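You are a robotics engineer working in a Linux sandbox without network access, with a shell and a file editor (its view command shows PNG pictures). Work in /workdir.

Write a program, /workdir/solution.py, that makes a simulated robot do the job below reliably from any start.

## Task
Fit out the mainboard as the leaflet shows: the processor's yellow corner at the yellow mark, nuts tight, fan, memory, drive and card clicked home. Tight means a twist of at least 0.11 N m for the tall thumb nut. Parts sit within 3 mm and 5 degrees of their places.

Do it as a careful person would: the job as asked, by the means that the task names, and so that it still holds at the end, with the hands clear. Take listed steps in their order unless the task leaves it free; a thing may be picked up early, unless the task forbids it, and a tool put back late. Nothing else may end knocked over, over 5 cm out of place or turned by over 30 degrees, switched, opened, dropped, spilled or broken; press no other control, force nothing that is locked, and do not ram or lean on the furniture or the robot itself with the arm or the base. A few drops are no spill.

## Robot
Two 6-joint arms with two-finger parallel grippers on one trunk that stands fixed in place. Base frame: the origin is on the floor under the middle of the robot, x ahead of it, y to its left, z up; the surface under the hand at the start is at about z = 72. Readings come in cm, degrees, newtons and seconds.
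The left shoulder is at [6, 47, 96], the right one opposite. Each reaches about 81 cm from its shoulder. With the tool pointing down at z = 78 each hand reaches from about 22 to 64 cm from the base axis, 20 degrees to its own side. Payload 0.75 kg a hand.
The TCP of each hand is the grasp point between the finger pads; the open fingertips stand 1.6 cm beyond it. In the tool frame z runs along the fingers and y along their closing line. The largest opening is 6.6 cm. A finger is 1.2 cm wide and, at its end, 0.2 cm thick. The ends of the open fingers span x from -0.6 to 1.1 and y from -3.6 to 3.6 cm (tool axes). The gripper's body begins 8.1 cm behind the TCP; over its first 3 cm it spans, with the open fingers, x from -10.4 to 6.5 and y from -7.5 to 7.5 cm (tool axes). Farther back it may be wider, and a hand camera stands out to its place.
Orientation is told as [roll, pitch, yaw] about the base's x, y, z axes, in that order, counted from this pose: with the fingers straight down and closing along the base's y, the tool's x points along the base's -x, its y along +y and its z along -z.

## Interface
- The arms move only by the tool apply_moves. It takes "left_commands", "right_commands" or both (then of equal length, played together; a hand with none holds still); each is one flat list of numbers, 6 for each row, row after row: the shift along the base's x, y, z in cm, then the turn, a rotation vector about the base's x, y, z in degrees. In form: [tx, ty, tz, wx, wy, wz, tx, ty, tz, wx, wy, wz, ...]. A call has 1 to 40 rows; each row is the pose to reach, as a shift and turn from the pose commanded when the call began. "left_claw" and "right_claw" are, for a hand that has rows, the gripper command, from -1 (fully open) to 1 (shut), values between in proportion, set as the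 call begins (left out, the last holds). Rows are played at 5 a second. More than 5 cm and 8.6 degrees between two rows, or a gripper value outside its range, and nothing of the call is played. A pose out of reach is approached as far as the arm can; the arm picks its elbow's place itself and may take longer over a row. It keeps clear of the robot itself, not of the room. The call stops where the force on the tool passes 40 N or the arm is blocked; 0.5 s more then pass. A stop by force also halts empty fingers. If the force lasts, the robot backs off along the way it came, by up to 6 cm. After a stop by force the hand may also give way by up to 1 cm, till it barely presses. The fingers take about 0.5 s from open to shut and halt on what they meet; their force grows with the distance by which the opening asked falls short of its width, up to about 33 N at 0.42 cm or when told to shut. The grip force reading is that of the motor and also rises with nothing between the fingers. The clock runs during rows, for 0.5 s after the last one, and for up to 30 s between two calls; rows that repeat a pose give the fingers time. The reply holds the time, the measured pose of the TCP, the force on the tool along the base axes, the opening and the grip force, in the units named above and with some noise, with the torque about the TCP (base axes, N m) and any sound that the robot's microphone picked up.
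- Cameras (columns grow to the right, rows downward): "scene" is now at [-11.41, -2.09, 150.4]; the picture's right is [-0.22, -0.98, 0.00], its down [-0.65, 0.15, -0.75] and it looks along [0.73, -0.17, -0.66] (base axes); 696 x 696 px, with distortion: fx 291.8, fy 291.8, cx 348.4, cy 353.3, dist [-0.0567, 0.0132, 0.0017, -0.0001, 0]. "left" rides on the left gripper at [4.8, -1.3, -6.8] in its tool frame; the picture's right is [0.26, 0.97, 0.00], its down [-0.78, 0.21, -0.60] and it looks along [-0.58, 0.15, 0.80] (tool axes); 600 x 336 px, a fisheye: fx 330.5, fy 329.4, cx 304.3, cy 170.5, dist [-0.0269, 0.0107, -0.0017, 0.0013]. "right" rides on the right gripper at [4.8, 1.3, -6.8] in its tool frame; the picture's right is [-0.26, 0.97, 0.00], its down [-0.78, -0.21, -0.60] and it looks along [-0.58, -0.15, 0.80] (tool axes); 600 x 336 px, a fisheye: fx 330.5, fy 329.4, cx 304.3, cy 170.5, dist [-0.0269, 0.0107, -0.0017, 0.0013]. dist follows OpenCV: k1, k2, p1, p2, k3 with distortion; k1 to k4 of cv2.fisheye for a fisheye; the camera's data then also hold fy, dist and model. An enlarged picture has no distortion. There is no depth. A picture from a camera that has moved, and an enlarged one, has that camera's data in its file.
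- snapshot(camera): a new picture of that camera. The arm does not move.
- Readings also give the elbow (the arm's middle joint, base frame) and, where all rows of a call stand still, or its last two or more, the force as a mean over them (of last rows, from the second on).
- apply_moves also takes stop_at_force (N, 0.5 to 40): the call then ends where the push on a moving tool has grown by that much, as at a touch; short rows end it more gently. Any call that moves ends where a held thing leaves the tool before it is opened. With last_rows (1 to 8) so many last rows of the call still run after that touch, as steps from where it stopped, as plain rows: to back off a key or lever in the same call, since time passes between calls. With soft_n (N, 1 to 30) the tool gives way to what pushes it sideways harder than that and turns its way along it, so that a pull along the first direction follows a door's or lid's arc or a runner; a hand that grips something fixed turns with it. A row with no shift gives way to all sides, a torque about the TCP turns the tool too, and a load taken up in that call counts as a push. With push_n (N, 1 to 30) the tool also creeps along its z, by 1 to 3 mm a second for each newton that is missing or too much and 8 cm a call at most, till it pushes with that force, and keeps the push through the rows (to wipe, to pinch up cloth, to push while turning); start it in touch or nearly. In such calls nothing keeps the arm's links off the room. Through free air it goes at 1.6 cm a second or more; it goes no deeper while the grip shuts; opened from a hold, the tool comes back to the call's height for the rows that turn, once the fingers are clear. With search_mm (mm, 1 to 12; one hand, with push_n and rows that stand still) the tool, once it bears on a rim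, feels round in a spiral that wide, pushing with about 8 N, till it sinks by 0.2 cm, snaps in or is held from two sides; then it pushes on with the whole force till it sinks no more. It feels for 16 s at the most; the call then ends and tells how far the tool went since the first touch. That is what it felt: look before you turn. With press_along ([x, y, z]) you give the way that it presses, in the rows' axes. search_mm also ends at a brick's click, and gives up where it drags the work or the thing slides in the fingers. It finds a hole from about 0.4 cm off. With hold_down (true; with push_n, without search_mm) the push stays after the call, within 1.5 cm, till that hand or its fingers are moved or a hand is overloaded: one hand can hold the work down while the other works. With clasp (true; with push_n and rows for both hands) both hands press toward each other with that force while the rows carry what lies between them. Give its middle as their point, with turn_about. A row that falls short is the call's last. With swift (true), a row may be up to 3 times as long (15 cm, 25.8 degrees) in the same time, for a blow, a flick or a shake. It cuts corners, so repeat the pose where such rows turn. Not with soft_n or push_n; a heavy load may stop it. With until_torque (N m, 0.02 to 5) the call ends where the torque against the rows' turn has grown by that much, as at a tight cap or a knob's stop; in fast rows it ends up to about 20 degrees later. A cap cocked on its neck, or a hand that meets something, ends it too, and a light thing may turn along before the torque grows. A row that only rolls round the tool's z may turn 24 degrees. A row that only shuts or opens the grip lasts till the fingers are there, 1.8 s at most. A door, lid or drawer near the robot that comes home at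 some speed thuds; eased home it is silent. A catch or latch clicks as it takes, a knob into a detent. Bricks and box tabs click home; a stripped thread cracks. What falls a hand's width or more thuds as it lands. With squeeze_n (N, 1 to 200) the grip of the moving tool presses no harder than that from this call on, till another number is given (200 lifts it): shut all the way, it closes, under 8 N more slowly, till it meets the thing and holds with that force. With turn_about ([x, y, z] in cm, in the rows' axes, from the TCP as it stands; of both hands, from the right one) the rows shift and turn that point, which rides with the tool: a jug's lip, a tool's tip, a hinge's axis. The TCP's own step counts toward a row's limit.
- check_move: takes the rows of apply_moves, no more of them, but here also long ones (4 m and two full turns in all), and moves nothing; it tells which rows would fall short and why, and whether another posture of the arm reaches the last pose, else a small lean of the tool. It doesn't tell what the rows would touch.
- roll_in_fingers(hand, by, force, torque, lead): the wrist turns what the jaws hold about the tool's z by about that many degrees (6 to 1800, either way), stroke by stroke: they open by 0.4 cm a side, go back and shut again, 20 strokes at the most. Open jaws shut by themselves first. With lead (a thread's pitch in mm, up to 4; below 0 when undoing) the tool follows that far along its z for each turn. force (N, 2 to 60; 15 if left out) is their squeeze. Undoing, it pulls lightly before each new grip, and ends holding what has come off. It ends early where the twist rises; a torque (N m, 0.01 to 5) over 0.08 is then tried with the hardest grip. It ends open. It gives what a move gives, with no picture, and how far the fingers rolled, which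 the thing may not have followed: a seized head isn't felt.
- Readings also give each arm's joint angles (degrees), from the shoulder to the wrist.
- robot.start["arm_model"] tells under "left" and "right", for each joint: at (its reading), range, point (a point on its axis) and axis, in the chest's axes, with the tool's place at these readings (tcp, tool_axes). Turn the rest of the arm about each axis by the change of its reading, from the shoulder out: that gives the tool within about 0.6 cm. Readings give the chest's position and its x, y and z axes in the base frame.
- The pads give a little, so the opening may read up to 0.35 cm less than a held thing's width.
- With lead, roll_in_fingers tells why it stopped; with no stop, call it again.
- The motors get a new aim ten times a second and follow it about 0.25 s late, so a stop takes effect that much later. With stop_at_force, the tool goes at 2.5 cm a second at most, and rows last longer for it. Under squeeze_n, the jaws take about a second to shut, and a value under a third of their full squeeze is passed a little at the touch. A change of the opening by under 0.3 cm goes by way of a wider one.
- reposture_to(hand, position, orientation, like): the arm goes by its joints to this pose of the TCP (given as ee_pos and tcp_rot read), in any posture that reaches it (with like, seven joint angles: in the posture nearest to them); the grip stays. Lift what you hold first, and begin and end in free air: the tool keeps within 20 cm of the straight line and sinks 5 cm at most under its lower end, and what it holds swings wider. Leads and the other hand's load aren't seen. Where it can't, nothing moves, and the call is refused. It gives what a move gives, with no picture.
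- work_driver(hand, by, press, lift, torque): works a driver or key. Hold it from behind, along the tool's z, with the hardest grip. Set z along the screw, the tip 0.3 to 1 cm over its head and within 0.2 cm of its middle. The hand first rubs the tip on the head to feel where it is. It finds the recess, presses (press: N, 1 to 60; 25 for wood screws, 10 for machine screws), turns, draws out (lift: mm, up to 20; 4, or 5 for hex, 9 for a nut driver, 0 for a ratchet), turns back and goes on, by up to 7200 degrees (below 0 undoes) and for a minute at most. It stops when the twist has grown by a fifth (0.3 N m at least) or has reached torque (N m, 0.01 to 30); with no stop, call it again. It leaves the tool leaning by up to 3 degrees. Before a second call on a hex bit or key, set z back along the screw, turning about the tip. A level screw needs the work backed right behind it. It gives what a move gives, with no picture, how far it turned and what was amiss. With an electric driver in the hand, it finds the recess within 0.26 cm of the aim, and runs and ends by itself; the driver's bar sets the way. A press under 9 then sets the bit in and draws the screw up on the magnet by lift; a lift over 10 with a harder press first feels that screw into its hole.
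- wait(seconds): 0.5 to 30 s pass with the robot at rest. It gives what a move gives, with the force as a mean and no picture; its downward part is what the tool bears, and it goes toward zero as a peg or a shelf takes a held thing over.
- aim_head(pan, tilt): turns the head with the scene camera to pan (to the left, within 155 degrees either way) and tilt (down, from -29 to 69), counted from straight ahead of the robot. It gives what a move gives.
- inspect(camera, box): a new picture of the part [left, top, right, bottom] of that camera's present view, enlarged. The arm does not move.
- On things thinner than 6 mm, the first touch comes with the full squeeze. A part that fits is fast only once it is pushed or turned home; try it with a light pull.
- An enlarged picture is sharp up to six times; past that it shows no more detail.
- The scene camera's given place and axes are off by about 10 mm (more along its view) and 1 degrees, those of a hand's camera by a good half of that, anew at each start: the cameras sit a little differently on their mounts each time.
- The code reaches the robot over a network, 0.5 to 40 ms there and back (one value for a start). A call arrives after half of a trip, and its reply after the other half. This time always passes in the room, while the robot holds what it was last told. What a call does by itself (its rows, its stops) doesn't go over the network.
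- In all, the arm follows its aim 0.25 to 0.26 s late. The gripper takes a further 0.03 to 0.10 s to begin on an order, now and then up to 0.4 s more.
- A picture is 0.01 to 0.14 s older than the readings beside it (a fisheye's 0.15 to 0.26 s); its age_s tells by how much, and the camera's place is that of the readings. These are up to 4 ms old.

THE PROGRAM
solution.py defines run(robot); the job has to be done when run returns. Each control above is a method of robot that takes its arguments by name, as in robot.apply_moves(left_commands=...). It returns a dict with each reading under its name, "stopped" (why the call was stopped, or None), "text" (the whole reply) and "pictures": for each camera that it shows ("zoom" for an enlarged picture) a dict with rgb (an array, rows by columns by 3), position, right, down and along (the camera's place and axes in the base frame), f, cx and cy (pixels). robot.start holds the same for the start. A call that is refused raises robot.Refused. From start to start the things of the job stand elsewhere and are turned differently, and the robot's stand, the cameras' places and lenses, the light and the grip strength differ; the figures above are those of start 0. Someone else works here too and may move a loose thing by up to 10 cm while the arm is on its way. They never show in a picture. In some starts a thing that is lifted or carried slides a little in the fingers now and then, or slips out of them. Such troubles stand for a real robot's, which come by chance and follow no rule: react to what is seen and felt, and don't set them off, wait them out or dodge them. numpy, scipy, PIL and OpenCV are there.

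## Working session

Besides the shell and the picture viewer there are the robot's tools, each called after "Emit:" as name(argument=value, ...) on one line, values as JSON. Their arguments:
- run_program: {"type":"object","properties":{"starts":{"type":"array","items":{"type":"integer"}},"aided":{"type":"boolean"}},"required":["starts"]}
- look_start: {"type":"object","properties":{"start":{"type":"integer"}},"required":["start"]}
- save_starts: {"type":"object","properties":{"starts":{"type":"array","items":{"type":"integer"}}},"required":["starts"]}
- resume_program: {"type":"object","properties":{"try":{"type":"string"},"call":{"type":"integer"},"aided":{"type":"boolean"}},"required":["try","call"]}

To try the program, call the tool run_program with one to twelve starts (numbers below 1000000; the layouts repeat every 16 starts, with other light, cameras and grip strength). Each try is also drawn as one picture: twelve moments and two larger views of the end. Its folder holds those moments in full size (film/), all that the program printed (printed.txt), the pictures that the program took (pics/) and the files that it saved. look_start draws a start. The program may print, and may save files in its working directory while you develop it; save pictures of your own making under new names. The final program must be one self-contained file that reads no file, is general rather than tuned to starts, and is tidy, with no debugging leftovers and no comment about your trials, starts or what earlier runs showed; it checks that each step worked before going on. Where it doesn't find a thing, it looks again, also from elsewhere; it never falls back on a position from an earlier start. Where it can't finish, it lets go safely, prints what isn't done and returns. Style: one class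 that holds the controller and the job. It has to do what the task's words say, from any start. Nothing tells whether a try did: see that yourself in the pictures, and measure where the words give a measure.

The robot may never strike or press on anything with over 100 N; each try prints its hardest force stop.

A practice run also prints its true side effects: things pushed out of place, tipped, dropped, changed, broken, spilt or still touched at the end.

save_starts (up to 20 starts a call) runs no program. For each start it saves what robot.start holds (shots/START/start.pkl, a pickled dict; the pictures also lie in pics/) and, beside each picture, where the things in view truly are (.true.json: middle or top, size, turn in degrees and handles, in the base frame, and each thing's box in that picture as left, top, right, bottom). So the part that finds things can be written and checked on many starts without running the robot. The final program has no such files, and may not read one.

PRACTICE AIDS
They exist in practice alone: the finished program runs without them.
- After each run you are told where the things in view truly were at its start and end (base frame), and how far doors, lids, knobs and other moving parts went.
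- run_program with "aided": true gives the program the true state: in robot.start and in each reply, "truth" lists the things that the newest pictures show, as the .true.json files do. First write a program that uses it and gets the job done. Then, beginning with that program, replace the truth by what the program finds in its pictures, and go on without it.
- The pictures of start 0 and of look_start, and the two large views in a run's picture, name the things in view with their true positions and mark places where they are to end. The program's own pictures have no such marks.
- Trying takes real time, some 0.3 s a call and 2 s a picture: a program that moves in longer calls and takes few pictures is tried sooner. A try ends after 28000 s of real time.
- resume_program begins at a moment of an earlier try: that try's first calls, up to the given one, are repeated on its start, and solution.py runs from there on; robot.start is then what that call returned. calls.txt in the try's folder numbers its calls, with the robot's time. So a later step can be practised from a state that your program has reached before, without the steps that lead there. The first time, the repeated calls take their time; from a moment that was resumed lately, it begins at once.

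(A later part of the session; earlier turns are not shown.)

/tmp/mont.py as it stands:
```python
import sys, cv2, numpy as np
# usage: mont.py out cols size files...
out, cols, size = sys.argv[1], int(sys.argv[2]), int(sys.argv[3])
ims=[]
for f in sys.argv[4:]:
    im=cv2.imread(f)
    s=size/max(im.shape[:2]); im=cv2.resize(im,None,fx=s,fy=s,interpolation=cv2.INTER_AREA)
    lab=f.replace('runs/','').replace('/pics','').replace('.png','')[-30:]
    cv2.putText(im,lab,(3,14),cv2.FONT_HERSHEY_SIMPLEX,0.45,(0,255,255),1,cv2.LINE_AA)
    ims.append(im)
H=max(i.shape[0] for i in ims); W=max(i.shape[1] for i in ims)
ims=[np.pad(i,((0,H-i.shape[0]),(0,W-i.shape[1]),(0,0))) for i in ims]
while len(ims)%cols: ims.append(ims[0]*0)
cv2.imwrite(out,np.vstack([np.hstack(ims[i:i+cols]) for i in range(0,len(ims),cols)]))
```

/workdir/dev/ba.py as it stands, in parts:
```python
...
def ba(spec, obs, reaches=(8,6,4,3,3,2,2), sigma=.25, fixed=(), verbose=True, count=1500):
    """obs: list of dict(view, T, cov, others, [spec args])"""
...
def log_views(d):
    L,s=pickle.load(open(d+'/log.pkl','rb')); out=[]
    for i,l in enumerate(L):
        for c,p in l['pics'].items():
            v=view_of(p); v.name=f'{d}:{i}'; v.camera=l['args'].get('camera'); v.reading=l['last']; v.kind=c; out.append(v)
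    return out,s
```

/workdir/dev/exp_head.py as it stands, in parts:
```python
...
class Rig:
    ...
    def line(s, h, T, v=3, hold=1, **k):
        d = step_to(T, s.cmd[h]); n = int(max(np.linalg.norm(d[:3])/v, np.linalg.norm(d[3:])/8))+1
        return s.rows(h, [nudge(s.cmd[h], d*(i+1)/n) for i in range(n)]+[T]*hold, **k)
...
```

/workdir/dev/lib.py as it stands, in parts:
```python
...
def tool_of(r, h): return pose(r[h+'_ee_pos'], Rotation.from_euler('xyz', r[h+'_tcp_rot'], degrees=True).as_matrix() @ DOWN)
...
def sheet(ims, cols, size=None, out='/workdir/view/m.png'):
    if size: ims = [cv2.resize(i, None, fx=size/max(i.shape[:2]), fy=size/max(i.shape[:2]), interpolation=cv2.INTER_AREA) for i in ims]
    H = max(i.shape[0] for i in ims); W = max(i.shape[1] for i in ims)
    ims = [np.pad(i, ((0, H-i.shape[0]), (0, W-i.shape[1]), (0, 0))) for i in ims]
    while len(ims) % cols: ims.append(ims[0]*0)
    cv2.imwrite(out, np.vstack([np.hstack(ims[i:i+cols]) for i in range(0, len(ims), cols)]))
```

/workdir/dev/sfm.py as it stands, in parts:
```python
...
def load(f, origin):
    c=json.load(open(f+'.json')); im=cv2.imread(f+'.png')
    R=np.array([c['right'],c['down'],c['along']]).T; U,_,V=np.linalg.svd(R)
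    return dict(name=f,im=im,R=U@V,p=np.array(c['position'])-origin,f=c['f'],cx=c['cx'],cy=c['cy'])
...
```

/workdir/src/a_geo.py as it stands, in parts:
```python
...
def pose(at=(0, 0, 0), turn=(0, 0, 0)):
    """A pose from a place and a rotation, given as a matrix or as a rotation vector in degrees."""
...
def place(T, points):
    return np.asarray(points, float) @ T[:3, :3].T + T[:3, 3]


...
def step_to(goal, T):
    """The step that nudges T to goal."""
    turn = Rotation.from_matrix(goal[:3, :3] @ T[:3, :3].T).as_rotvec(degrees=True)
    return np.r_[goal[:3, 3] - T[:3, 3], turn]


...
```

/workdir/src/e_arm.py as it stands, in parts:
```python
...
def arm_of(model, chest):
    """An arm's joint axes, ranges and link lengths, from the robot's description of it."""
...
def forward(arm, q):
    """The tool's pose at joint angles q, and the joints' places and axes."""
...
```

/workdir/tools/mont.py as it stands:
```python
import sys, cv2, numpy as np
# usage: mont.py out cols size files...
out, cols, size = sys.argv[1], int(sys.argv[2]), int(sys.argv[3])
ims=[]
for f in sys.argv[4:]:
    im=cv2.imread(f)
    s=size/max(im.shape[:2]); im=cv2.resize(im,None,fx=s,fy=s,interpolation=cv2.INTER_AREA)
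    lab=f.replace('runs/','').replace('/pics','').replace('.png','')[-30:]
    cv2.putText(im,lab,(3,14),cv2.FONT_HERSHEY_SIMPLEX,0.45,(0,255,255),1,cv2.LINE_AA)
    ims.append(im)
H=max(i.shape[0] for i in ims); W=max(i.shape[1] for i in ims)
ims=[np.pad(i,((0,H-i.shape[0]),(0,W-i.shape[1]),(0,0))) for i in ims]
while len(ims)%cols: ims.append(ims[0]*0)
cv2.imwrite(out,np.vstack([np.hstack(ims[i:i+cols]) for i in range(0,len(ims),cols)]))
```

```bash
cd /workdir && cat > dev/t3.py <<'E'
exec(open('/workdir/dev/lib.py').read())
from scipy.optimize import least_squares
K=pickle.load(open('dev/kin_obs.pkl','rb'))
for st,b in (('13',[50.3,2,72]),('12',[40.3,-18,72])):
  L,s=pickle.load(open(f'runs/005_start{st}/log.pkl','rb'))
  for h in ('left','right'):
    arm=arm_of(s['arm_model'][h],pose([0,0,96]))
    O=[o for o in K if f'start{st}' in o['name'] and o['camera']==h and o['kind']!='zoom' and o['sup']>.3]
    B=pose(b); D=[]
    for o in O:
        q=np.array(o['reading'][h+'_joint angles'])[JOINTS]; tool=tool_of(o['reading'],h)
        mount=inv(tool)@o['cam']; true=B@inv(o['T'])@o['cam']
        T,p,a=forward(arm,q)
        com=place(T,[-1,0,-11]); mh=np.einsum('jk,jk->j',np.cross(com-p,-Z),a)
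        # fore / upper
        cf=(p[2]+p[4])/2; mf=np.einsum('jk,jk->j',np.cross(cf-p,-Z),a)*[1,1,1,0,0,0]
        cu=(p[1]+p[2])/2; mu=np.einsum('jk,jk->j',np.cross(cu-p,-Z),a)*[1,1,0,0,0,0]
        D.append((q,o['cam'],true,mh+.6*mf+.8*mu,tool))
    print(st,h,len(D),'mount',inv(D[0][4])[:3]@D[0][1][:,3], step_to(inv(D[5][4])@D[5][1],inv(D[0][4])@D[0][1]))
    def res(x,use,show=False):
        r=[]
        for q,cam,true,m,tool in D:
            dq=x[:6]+use[0]*x[12:18]*m/20+use[1]*x[18:24]*np.tanh(m*3)
            T0=forward(arm,q)[0]
            pred=pose(x[24:27]*use[2])@forward(arm,q+dq)[0]@inv(T0)@cam@pose(x[6:9],x[9:12])
            r.append(step_to(true,pred))
        r=np.array(r)
        if show: return r
        return np.r_[(r/[.05,.05,.05,.2,.2,.2]).ravel(),x[:6]/3,x[6:9]/.6,x[9:12]/1,x[12:18]/2,x[18:24]/1,x[24:]/.3]
    for use in ((0,0,0),(1,0,0),(1,1,0),(1,1,1)):
        x=least_squares(res,np.zeros(27),args=(use,),loss='soft_l1').x
        print(use,'rms',np.sqrt((res(x,use,True)**2).mean(0)),'\n   off',x[:6],'mnt',x[6:12],'\n   sag',x[12:18],'play',x[18:24],x[24:])
    print(np.c_[res(x,use,True),np.array([d[3] for d in D])])
E
time python3 dev/t3.py
```

```text
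13 left 14 mount [ 4.9  -1.22 -6.74] [-0.23  0.11  0.05 -0.03  0.06  0.03]
(0, 0, 0) rms [0.05 0.07 0.05 0.15 0.13 0.16] 
   off [-0.1   0.85 -1.35  0.    1.18  1.66] mnt [-0.03  0.48 -1.14  0.17 -0.25 -0.57] 
   sag [0. 0. 0. 0. 0. 0.] play [0. 0. 0. 0. 0. 0.] [0. 0. 0.]
(1, 0, 0) rms [0.05 0.07 0.05 0.17 0.13 0.15] 
   off [-0.1   1.15 -1.01  0.01  1.14  1.65] mnt [-0.02  0.5  -1.17  0.19 -0.24 -0.57] 
   sag [ 0.   -0.06 -0.18 -0.46  0.38  0.25] play [0. 0. 0. 0. 0. 0.] [0. 0. 0.]
(1, 1, 0) rms [0.05 0.07 0.05 0.17 0.12 0.15] 
   off [-0.1   1.03 -1.08  0.01  1.17  1.66] mnt [-0.02  0.49 -1.16  0.18 -0.25 -0.58] 
   sag [-0.   -0.06 -0.1  -0.88  0.99 -0.04] play [-0.    0.11 -0.11  0.07 -0.05  0.08] [0. 0. 0.]
(1, 1, 1) rms [0.03 0.03 0.04 0.12 0.1  0.15] 
   off [ 0.15  0.31 -0.85 -0.01  0.85  2.03] mnt [ 0.    0.46 -1.14  0.13 -0.34 -0.5 ] 
   sag [ 0.    0.    0.28 -0.3  -0.43 -0.07] play [-0.    0.03 -0.09  0.05 -0.02 -0.09] [ 0.34 -0.    0.01]
[[-0.07  0.01 -0.06 -0.06 -0.17 -0.01  0.   93.76 40.28 -0.75  1.38  0.04]
 [ 0.01 -0.01 -0.02 -0.06  0.16  0.48  0.   77.5  37.58  1.6   2.9  -0.43]
 [ 0.01  0.08 -0.03 -0.03 -0.13 -0.09  0.   93.4  40.29  2.75  1.67  0.1 ]
 [ 0.01  0.    0.06  0.08  0.03 -0.01  0.   95.2  38.91 -0.57  0.35  0.06]
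 [ 0.   -0.01  0.02 -0.02  0.03  0.05  0.   98.02 39.76 -1.13  0.78  0.03]
 [-0.03 -0.01 -0.03  0.03 -0.07 -0.06  0.   92.76 37.53  1.14 -0.54 -0.06]
 [-0.02 -0.    0.    0.02 -0.15  0.17  0.   92.14 38.93 -3.38  0.56  0.29]
 [-0.03  0.03 -0.01 -0.06  0.13 -0.13  0.   97.47 39.47  3.2   0.46  0.06]
 [ 0.04 -0.02  0.02 -0.    0.02  0.03  0.   98.07 39.56 -0.11  0.71 -0.04]
 [ 0.08  0.04  0.06 -0.19  0.14  0.03  0.   89.47 39.4  -0.17  2.17  0.16]
 [-0.02 -0.01  0.04  0.26 -0.03  0.03  0.   82.22 37.75  2.41  1.6  -0.39]
 [ 0.02 -0.01  0.03 -0.    0.   -0.01  0.   93.86 37.95 -2.24 -0.36  0.22]
 [-0.   -0.01 -0.1   0.19  0.01 -0.13  0.   94.   38.23  3.22 -0.41 -0.36]
 [ 0.02 -0.04 -0.01  0.23 -0.02  0.03  0.   89.17 37.61 -0.15  1.85  0.19]]
13 right 13 mount [ 4.75  1.16 -6.91] [ 0.11  0.05 -0.02  0.01 -0.07 -0.08]
(0, 0, 0) rms [0.04 0.04 0.05 0.18 0.17 0.18] 
   off [-0.84  0.1  -0.08  2.48  0.21 -2.71] mnt [-0.1   0.22 -0.94 -0.61 -0.32 -0.57] 
   sag [0. 0. 0. 0. 0. 0.] play [0. 0. 0. 0. 0. 0.] [0. 0. 0.]
(1, 0, 0) rms [0.04 0.04 0.05 0.16 0.16 0.18] 
   off [-0.83  0.28  0.02  2.44  0.22 -2.69] mnt [-0.1   0.19 -0.89 -0.65 -0.3  -0.58] 
   sag [-0.   -0.05 -0.05  0.86  0.77 -0.36] play [0. 0. 0. 0. 0. 0.] [0. 0. 0.]
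(1, 1, 0) rms [0.04 0.04 0.05 0.16 0.16 0.17] 
   off [-0.84  0.25  0.04  2.45 -0.2  -2.7 ] mnt [-0.1   0.19 -0.89 -0.64 -0.31 -0.58] 
   sag [ 0.   -0.05 -0.08  0.91  0.69 -0.05] play [-0.    0.03  0.   -0.02  0.43 -0.08] [0. 0. 0.]
(1, 1, 1) rms [0.04 0.04 0.05 0.14 0.16 0.18] 
   off [-0.56 -0.18  0.3   2.41 -0.07 -2.44] mnt [-0.09  0.17 -0.87 -0.65 -0.31 -0.57] 
   sag [-0.   -0.   -0.13  1.02  0.72 -0.06] play [-0.   -0.02  0.03 -0.02  0.4  -0.06] [ 0.24 -0.13 -0.12]
[[-0.08 -0.04  0.1  -0.    0.02 -0.03  0.   78.2  39.18  0.8   2.85  0.07]
 [ 0.01 -0.02 -0.01  0.12 -0.2   0.03  0.   91.26 40.76  2.4   2.82  0.38]
 [ 0.04 -0.06  0.02  0.09  0.06  0.12  0.   96.1  39.74  0.91  0.79  0.13]
 [ 0.03  0.04  0.06 -0.1   0.09 -0.21  0.   89.56 39.36 -2.18  1.31  0.15]
 [-0.    0.02 -0.03 -0.07  0.03  0.05  0.   92.74 39.22  0.92  0.95  0.08]
 [-0.01  0.08 -0.05  0.1   0.11 -0.18  0.   73.88 36.19  0.48  3.43 -0.36]
 [ 0.   -0.05  0.01  0.01 -0.12  0.24  0.   92.2  40.99  1.27  4.31 -0.3 ]
 [-0.07 -0.03  0.07  0.28  0.28  0.07  0.   98.43 39.92  2.51  0.95 -0.19]
 [ 0.01 -0.01  0.04 -0.16  0.08 -0.07  0.   96.08 38.96  1.93  0.99 -0.25]
 [ 0.04  0.01 -0.04  0.12 -0.38  0.23  0.   94.22 38.9   0.41  0.7  -0.08]
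 [-0.01  0.02 -0.07 -0.29 -0.03  0.3   0.   95.14 39.91  1.44  1.39  0.14]
 [ 0.02  0.03 -0.02  0.04  0.04 -0.22  0.   97.04 39.4   4.7   0.63 -0.07]
 [-0.02  0.01 -0.03 -0.12 -0.1  -0.2   0.   94.42 38.35 -0.44  0.45  0.06]]
12 left 14 mount [ 4.6  -1.3  -6.68] [ 0.01  0.08  0.01  0.03 -0.08  0.02]
(0, 0, 0) rms [0.04 0.03 0.07 0.16 0.08 0.14] 
   off [ 2.21  0.63 -0.67 -5.55 -0.37  5.11] mnt [ 0.41 -0.5   0.29  0.08  0.34 -0.35] 
   sag [0. 0. 0. 0. 0. 0.] play [0. 0. 0. 0. 0. 0.] [0. 0. 0.]
(1, 0, 0) rms [0.04 0.03 0.07 0.11 0.1  0.13] 
   off [ 2.22 -0.03 -0.91 -5.59 -0.65  5.2 ] mnt [ 0.42 -0.49  0.28  0.13  0.34 -0.3 ] 
   sag [-0.    0.13  0.14 -0.94  1.15 -0.39] play [0. 0. 0. 0. 0. 0.] [0. 0. 0.]
(1, 1, 0) rms [0.04 0.03 0.07 0.11 0.09 0.13] 
   off [ 2.22 -0.04 -0.85 -5.6  -0.57  5.23] mnt [ 0.42 -0.5   0.29  0.13  0.34 -0.3 ] 
   sag [ 0.    0.13  0.15 -1.25  1.14 -0.03] play [-0.   -0.   -0.09  0.03 -0.06 -0.07] [0. 0. 0.]
(1, 1, 1) rms [0.03 0.03 0.06 0.1  0.07 0.1 ] 
   off [ 1.74 -0.16 -0.38 -5.39 -0.57  4.64] mnt [ 0.44 -0.44  0.25  0.15  0.4  -0.3 ] 
   sag [ 0.    0.15 -0.04 -0.92  0.48 -0.03] play [-0.   -0.02 -0.04  0.01 -0.06 -0.07] [-0.44 -0.26 -0.07]
[[ -0.03   0.03   0.03  -0.    -0.09   0.06   0.    89.75  40.56  -0.99   3.55   0.42]
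 [ -0.07  -0.03   0.01   0.02  -0.14  -0.05   0.    98.82  42.33  -0.18   3.48   0.39]
 [  0.    -0.08   0.03   0.02   0.06   0.2    0.    92.39  41.78   0.39   4.56   0.39]
 [  0.01   0.04  -0.08  -0.07   0.08  -0.01   0.    92.72  40.87   0.57   3.39   0.24]
 [  0.     0.01  -0.06  -0.    -0.01   0.05   0.    99.11  41.76   1.69   3.32   0.41]
 [  0.01  -0.03  -0.03  -0.01  -0.02   0.13   0.    96.91  40.96   0.22   3.83   0.25]
 [ -0.04  -0.01   0.16   0.3   -0.08   0.01   0.    98.21  41.25  -2.55   2.15   0.29]
 [  0.02   0.03  -0.04  -0.01   0.01   0.01   0.   102.03  43.18   1.98   4.71   0.44]
 [  0.01  -0.01   0.03   0.05   0.12  -0.01   0.   100.63  42.6    1.64   4.39  -0.26]
 [ -0.02  -0.02   0.05   0.01  -0.01  -0.03   0.   101.06  42.37   0.38   3.43   0.24]
 [  0.02   0.02  -0.05  -0.1    0.    -0.03   0.    95.8   40.17   1.04   3.36   0.36]
 [ -0.02   0.04  -0.03   0.05  -0.08  -0.26   0.   101.24  42.34   1.04   3.41   0.39]
 [  0.02  -0.02  -0.01   0.05  -0.1    0.08   0.    93.76  40.55  -1.45   3.75   0.47]
 [  0.08   0.     0.06  -0.14  -0.04  -0.02   0.   100.54  41.2   -2.98   2.12  -0.16]]
12 right 14 mount [ 4.67  1.38 -6.94] [ 0.2  -0.26  0.08  0.03  0.02  0.07]
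(0, 0, 0) rms [0.05 0.1  0.06 0.11 0.21 0.25] 
   off [-1.48  0.63 -0.7   2.2   1.68  0.58] mnt [-0.27 -0.12 -0.08  0.19 -0.04 -0.01] 
   sag [0. 0. 0. 0. 0. 0.] play [0. 0. 0. 0. 0. 0.] [0. 0. 0.]
(1, 0, 0) rms [0.04 0.1  0.06 0.13 0.18 0.24] 
   off [-1.48  1.02 -1.07  2.17  1.72  0.61] mnt [-0.26 -0.12 -0.07  0.17 -0.02 -0.01] 
   sag [ 0.   -0.11  0.22  0.23  0.54  0.03] play [0. 0. 0. 0. 0. 0.] [0. 0. 0.]
(1, 1, 0) rms [0.04 0.1  0.06 0.13 0.17 0.24] 
   off [-1.48  0.92 -0.94  2.17  1.72  0.61] mnt [-0.26 -0.12 -0.07  0.17 -0.02 -0.01] 
   sag [ 0.   -0.11  0.2   0.11  0.83  0.03] play [ 0.    0.1  -0.1   0.01 -0.04  0.  ] [0. 0. 0.]
(1, 1, 1) rms [0.04 0.06 0.06 0.12 0.16 0.22] 
   off [-1.    0.09 -0.25  2.24  1.9   0.92] mnt [-0.24 -0.11 -0.07  0.17 -0.06  0.08] 
   sag [-0.    0.   -0.05 -0.07  0.68  0.06] play [-0.    0.01 -0.03  0.03  0.01 -0.  ] [ 0.37 -0.19 -0.25]
[[ 0.05 -0.14  0.05  0.02  0.19 -0.48  0.   80.76 34.5  -0.42 -2.22  0.24]
 [ 0.01  0.06 -0.02 -0.03 -0.01  0.3   0.   74.66 34.83  0.91 -0.56 -0.11]
 [ 0.01 -0.01 -0.   -0.18 -0.07 -0.23  0.   66.83 28.72 -0.   -2.46  0.24]
 [-0.04 -0.02 -0.04 -0.02 -0.09 -0.01  0.   60.15 31.87  1.39  1.45 -0.21]
 [-0.02  0.03 -0.01  0.07 -0.19 -0.01  0.   57.94 30.52 -0.38  2.47 -0.14]
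 [-0.05  0.02  0.03  0.19 -0.1   0.21  0.   85.31 32.75 -0.54 -4.26 -0.47]
 [-0.08  0.01 -0.12 -0.04 -0.25  0.    0.   87.88 35.1   3.33 -2.71 -0.46]
 [ 0.11  0.05  0.01 -0.27  0.1   0.06  0.   61.98 28.63  0.41  0.7  -0.11]
 [-0.01  0.   -0.07  0.09 -0.02  0.02  0.   66.25 30.96 -2.22 -2.12  0.32]
 [ 0.01 -0.11  0.1  -0.18  0.34 -0.36  0.   54.52 27.39  0.9   1.89 -0.1 ]
 [ 0.01 -0.07  0.08 -0.02 -0.15  0.22  0.   64.85 32.41 -0.52  2.54  0.32]
 [ 0.01  0.02  0.   -0.1   0.06 -0.12  0.   69.99 34.87  0.77 -0.11 -0.05]
 [ 0.02 -0.04 -0.    0.02  0.19  0.2   0.   68.19 33.78  1.36 -0.48  0.08]
 [-0.01  0.08 -0.02  0.11 -0.14 -0.17  0.   67.83 34.66  0.8   0.89 -0.14]]
real	0m21.887s
user	0m21.887s
sys	0m0.068s
```

```bash
cd /workdir && python3 - <<'E'
import json,pickle
for s in range(16):
    t={x['name']:x for x in json.load(open(f'shots/{s}/pics/000_scene.true.json'))['things']}
    print(s,t['test mainboard']['centre'],end='; ')
L,s=pickle.load(open('runs/005_start13/log.pkl','rb'))
print([t for t in s['truth'] if 'mainboard' in t['name']])
print(L[3]['name'],L[3]['reply'].keys(),L[3]['reply']['text'])
print(L[2]['reply']['text'])
print({k:v for k,v in L[3]['pics']['left'].items() if k!='rgb'})
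E
python3 tools/mont.py view/m.png 3 600 runs/004_start3/pics/{068,139,141}_right.png $(ls runs/005_start13/pics/*zoom.png | head -6)
```

```text
0 [50.3, -18.0, 75.6]; 1 [45.3, -8.0, 75.6]; 2 [50.3, 2.0, 75.6]; 3 [40.3, -3.0, 75.6]; 4 [45.3, -3.0, 75.6]; 5 [50.3, 2.0, 75.6]; 6 [40.3, -13.0, 75.6]; 7 [40.3, -3.0, 75.6]; 8 [45.3, -8.0, 75.6]; 9 [40.3, -13.0, 75.6]; 10 [45.3, -3.0, 75.6]; 11 [50.3, -8.0, 75.6]; 12 [40.3, -18.0, 75.6]; 13 [50.3, 2.0, 75.6]; 14 [40.3, -13.0, 75.6]; 15 [45.3, -3.0, 75.6]; [{'name': 'test mainboard', 'centre': [50.3, 2.0, 75.6], 'size': [24.5, 20.5, 4.8], 'yaw': -90.0, 'tilt': 0, 'foot_top_z': [73.2, 78.0]}, {'name': 'mainboard leaflet', 'centre': [77.0, 15.7, 85.7], 'size': [42.0, 19.3, 26.5], 'yaw': -94.0, 'tilt': 0, 'foot_top_z': [72.4, 98.9]}]
snapshot dict_keys(['stopped', 'text', 'taken', 'truth']) taken
time_s: 9.7
left_ee_pos: [42.0, 1.99, 88.86]
left_tcp_rot: [-2.4, -3.5, -64.8]
left_force: [-13.8, 17.3, -0.6]
left_wrist_torque: [0.26, 0.11, 0.0]
left_finger_gap: 6.58
left_grip_force: 0.1
left_joint angles: [50.2, 49.7, 0.0, 44.3, 3.2, 83.3, -15.0]
left_elbow: [22.78, 26.31, 110.85]
right_ee_pos: [24.93, -50.1, 100.69]
right_tcp_rot: [1.0, 0.6, -0.2]
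right_force: [6.4, -1.1, 3.6]
right_wrist_torque: [-0.02, 0.28, 0.0]
right_finger_gap: 6.63
right_grip_force: 0.1
right_joint angles: [-10.2, -30.8, 0.0, 128.8, 0.9, 82.8, -10.2]
right_elbow: [-3.99, -45.22, 124.73]
left joints allow a turn about the tool's z of: [160.0, -190.0]
chest position: [0.0, -0.01, 95.99]
chest axes: [[1.0, 0.0, 0.0], [0.0, 1.0, 0.0], [0.0, 0.0, 1.0]]
head pan, tilt: [-1.1, 57.8]
{'position': array([38.89,  6.39, 95.33]), 'right': array([ 0.7663,  0.6399, -0.0569]), 'down': array([ 0.5228, -0.5698,  0.634 ]), 'along': array([ 0.3733, -0.5156, -0.7712]), 'f': 330.5, 'cx': 304.3, 'cy': 170.5, 'fy': 329.4, 'dist': array([-0.0269,  0.0107, -0.0017,  0.0013]), 'model': 'fisheye', 'age_s': 0.181}
```

View /workdir/view/m.png

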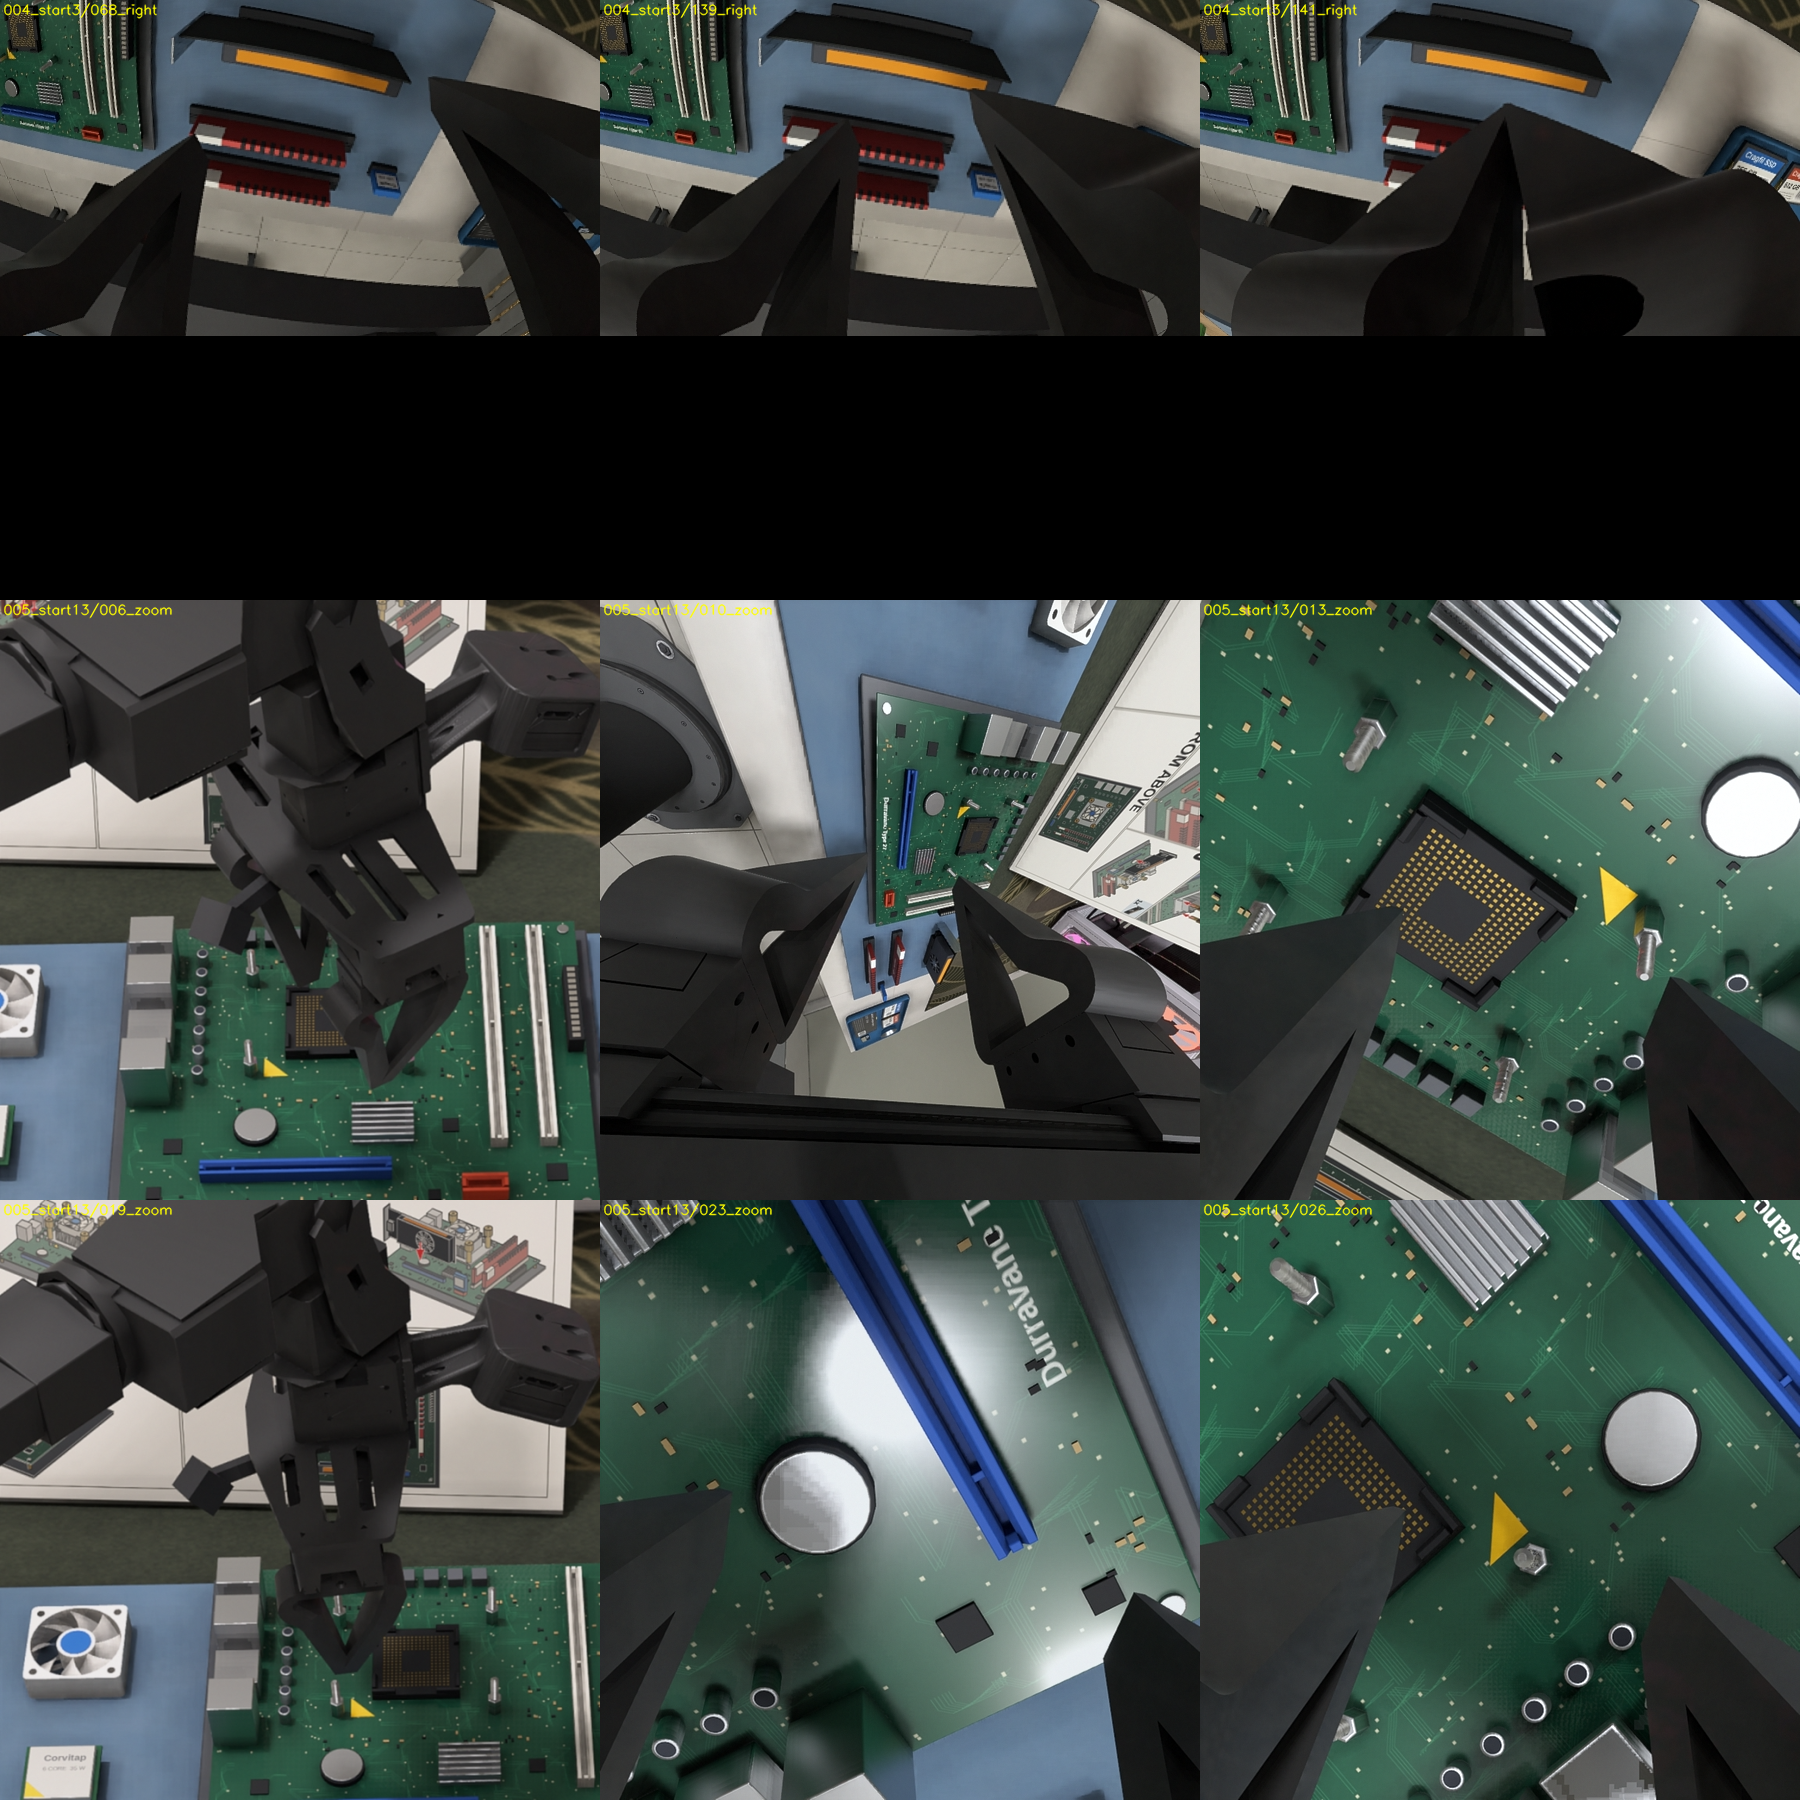

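```bash
cd /workdir && cat > dev/t4.py <<'E'
exec(open('/workdir/dev/ba.py').read())
V,s=log_views('runs/005_start13'); V2,s2=log_views('runs/005_start12')
def br(v): return (255*(np.clip(v.rgb[...,::-1]/160,0,1))**.55).astype(np.uint8)
S=[v for v in V+V2 if v.camera=='scene' and v.kind=='zoom']
print([(v.name[-6:]) for v in S])
F=[v for v in V+V2 if v.camera!='scene' and v.kind=='zoom' and v.f[0]<250]
sheet([br(v) for v in S[:14]+F[:2]],4,450)
E
python3 dev/t4.py
```

```text
['rt13:4', 't13:15', 't13:26', 't13:36', 't13:43', 't13:54', 't13:65', 't13:75', 'rt12:4', 't12:15', 't12:26', 't12:36', 't12:43', 't12:54', 't12:65', 't12:75']
```

View /workdir/view/m.png

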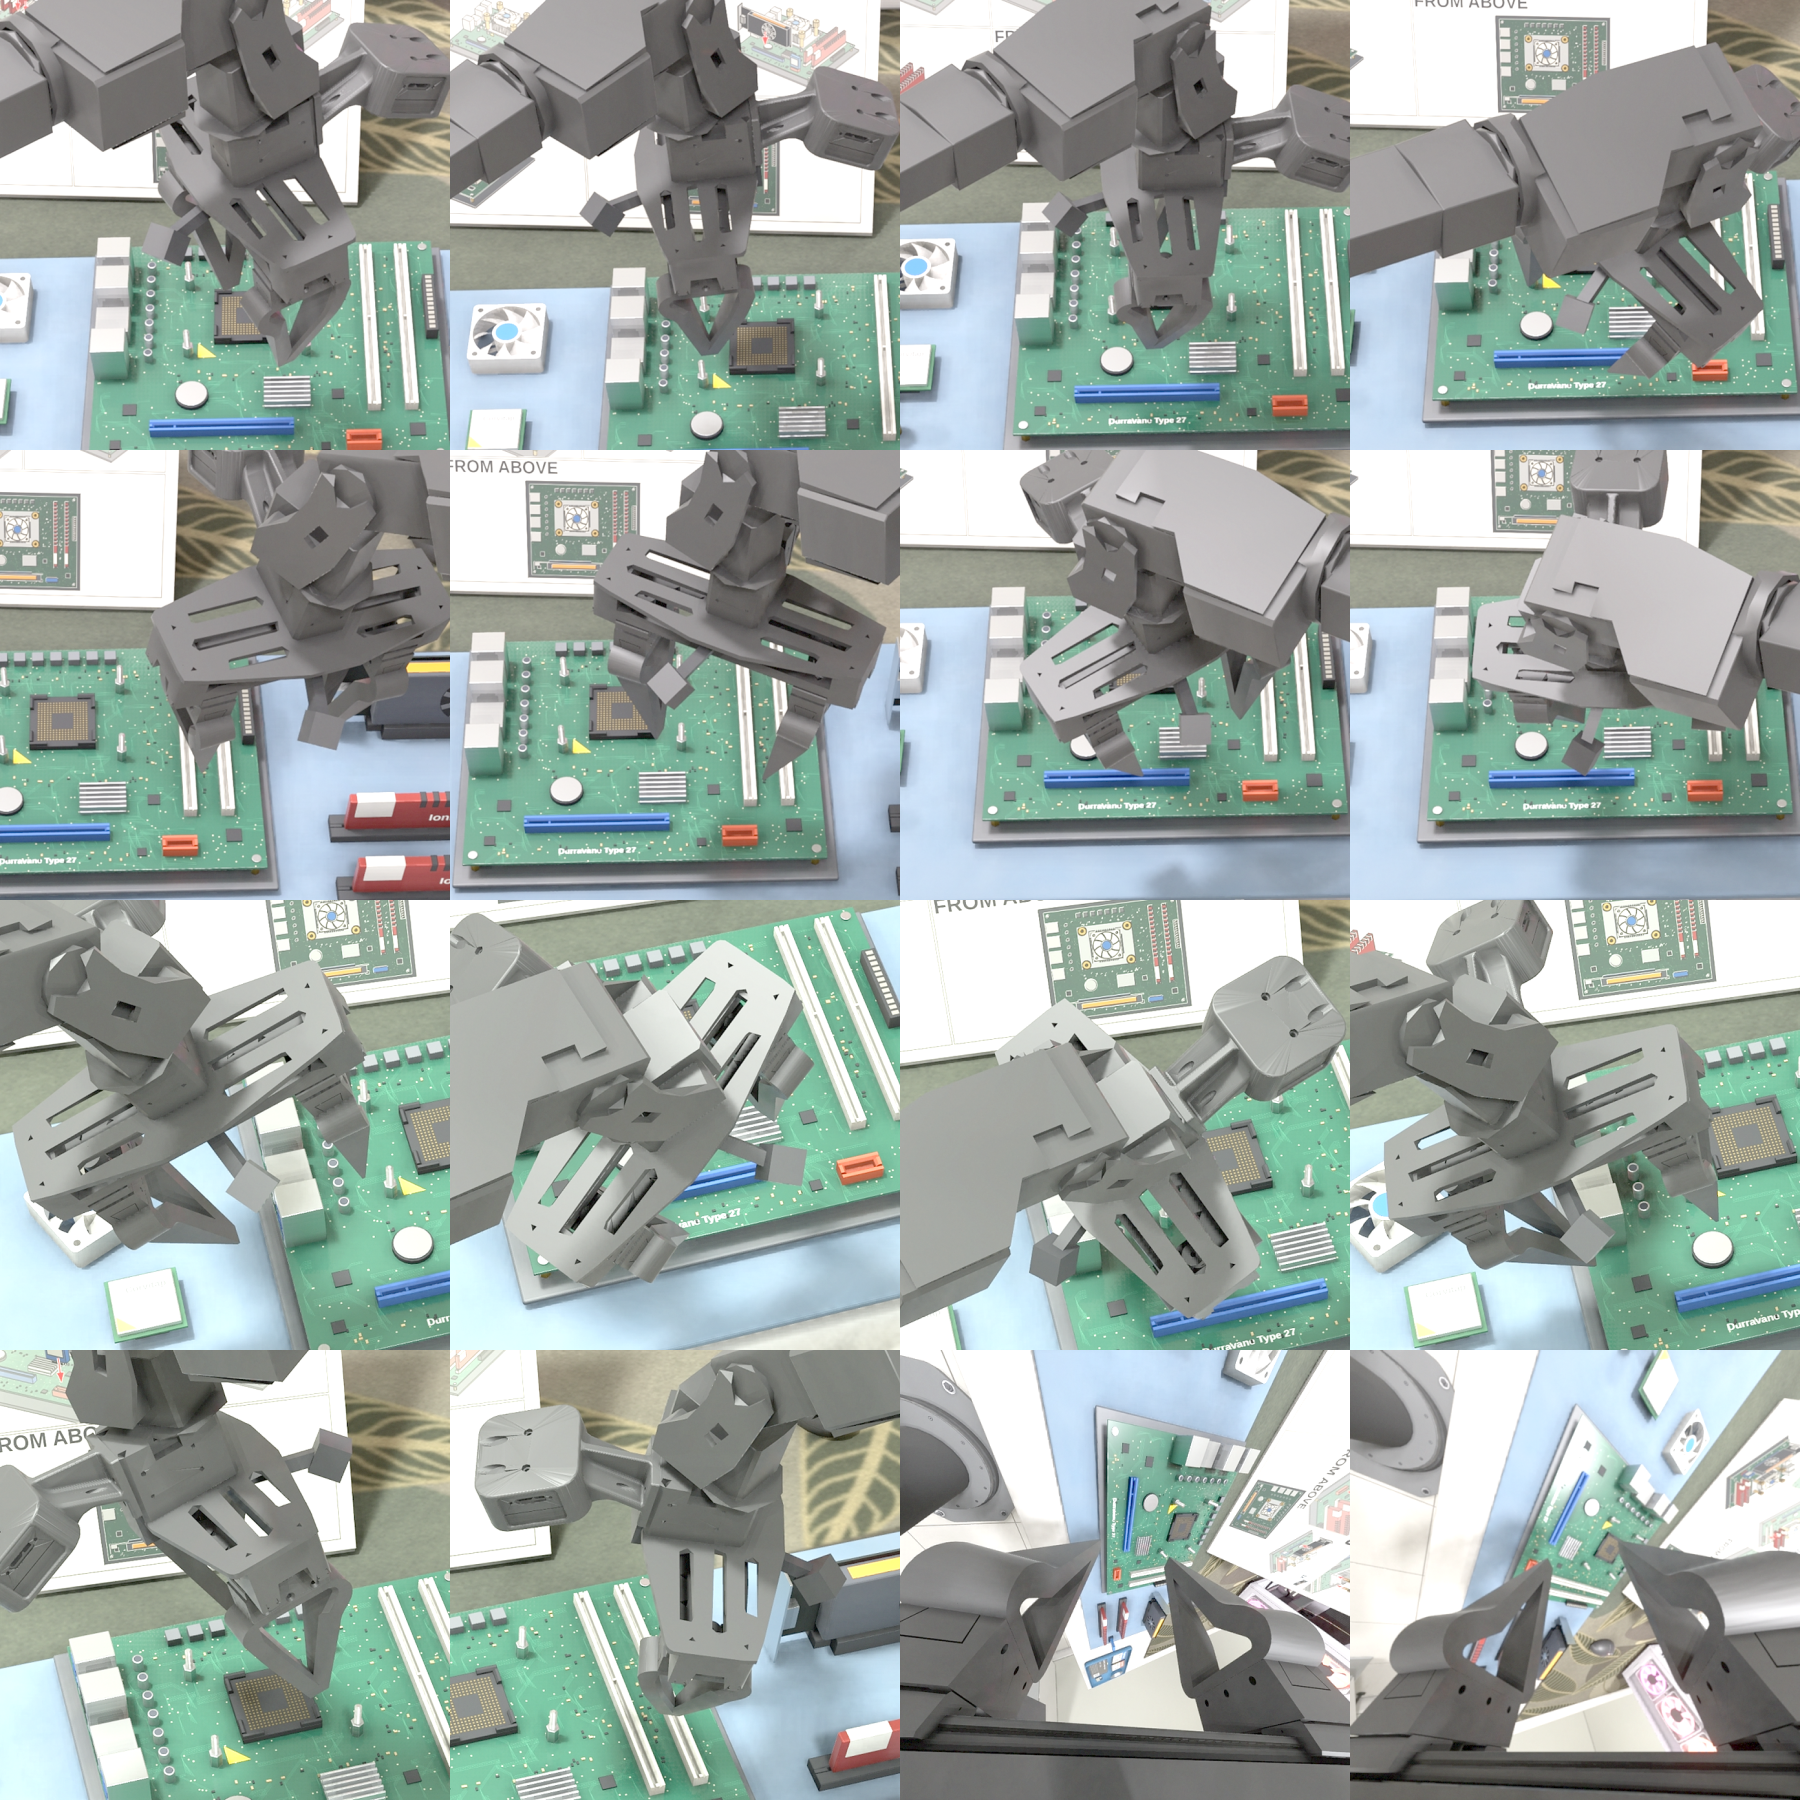

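```bash
cd /workdir && cat > dev/t5.py <<'E'
exec(open('/workdir/dev/ba.py').read())
V,s=log_views('runs/005_start13')
def br(a): return (255*(np.clip(a[...,::-1]/200,0,1))**.55).astype(np.uint8)
ims=[]
for h in ('left',):
    G={}
    for v in V:
        if v.camera==h and v.kind!='zoom': G.setdefault(round(v.reading[h+'_finger_gap']*2)/2,[]).append(v)
    for g,vs in sorted(G.items()):
        print(h,g,[v.reading[h+'_finger_gap'] for v in vs])
        im=cv2.resize(br(np.mean([v.rgb for v in vs],0)),None,fx=1.5,fy=1.5,interpolation=cv2.INTER_CUBIC)
        for x in range(0,600,50): cv2.putText(im,str(x),(int(x*1.5),10),0,.35,(0,255,255)); cv2.line(im,(int(x*1.5),0),(int(x*1.5),14),(0,255,255))
        for y in range(0,336,50): cv2.putText(im,str(y),(0,int(y*1.5)),0,.35,(0,255,255)); cv2.line(im,(0,int(y*1.5)),(20,int(y*1.5)),(0,255,255))
        ims.append(im)
sheet(ims,2)
E
python3 dev/t5.py
```

```text
left 1.5 [1.71, 1.65, 1.65]
left 3.0 [3.24]
left 3.5 [3.3, 3.28]
left 5.0 [4.98, 4.96, 4.99, 5.02]
left 6.5 [6.58, 6.55, 6.58, 6.62]
```

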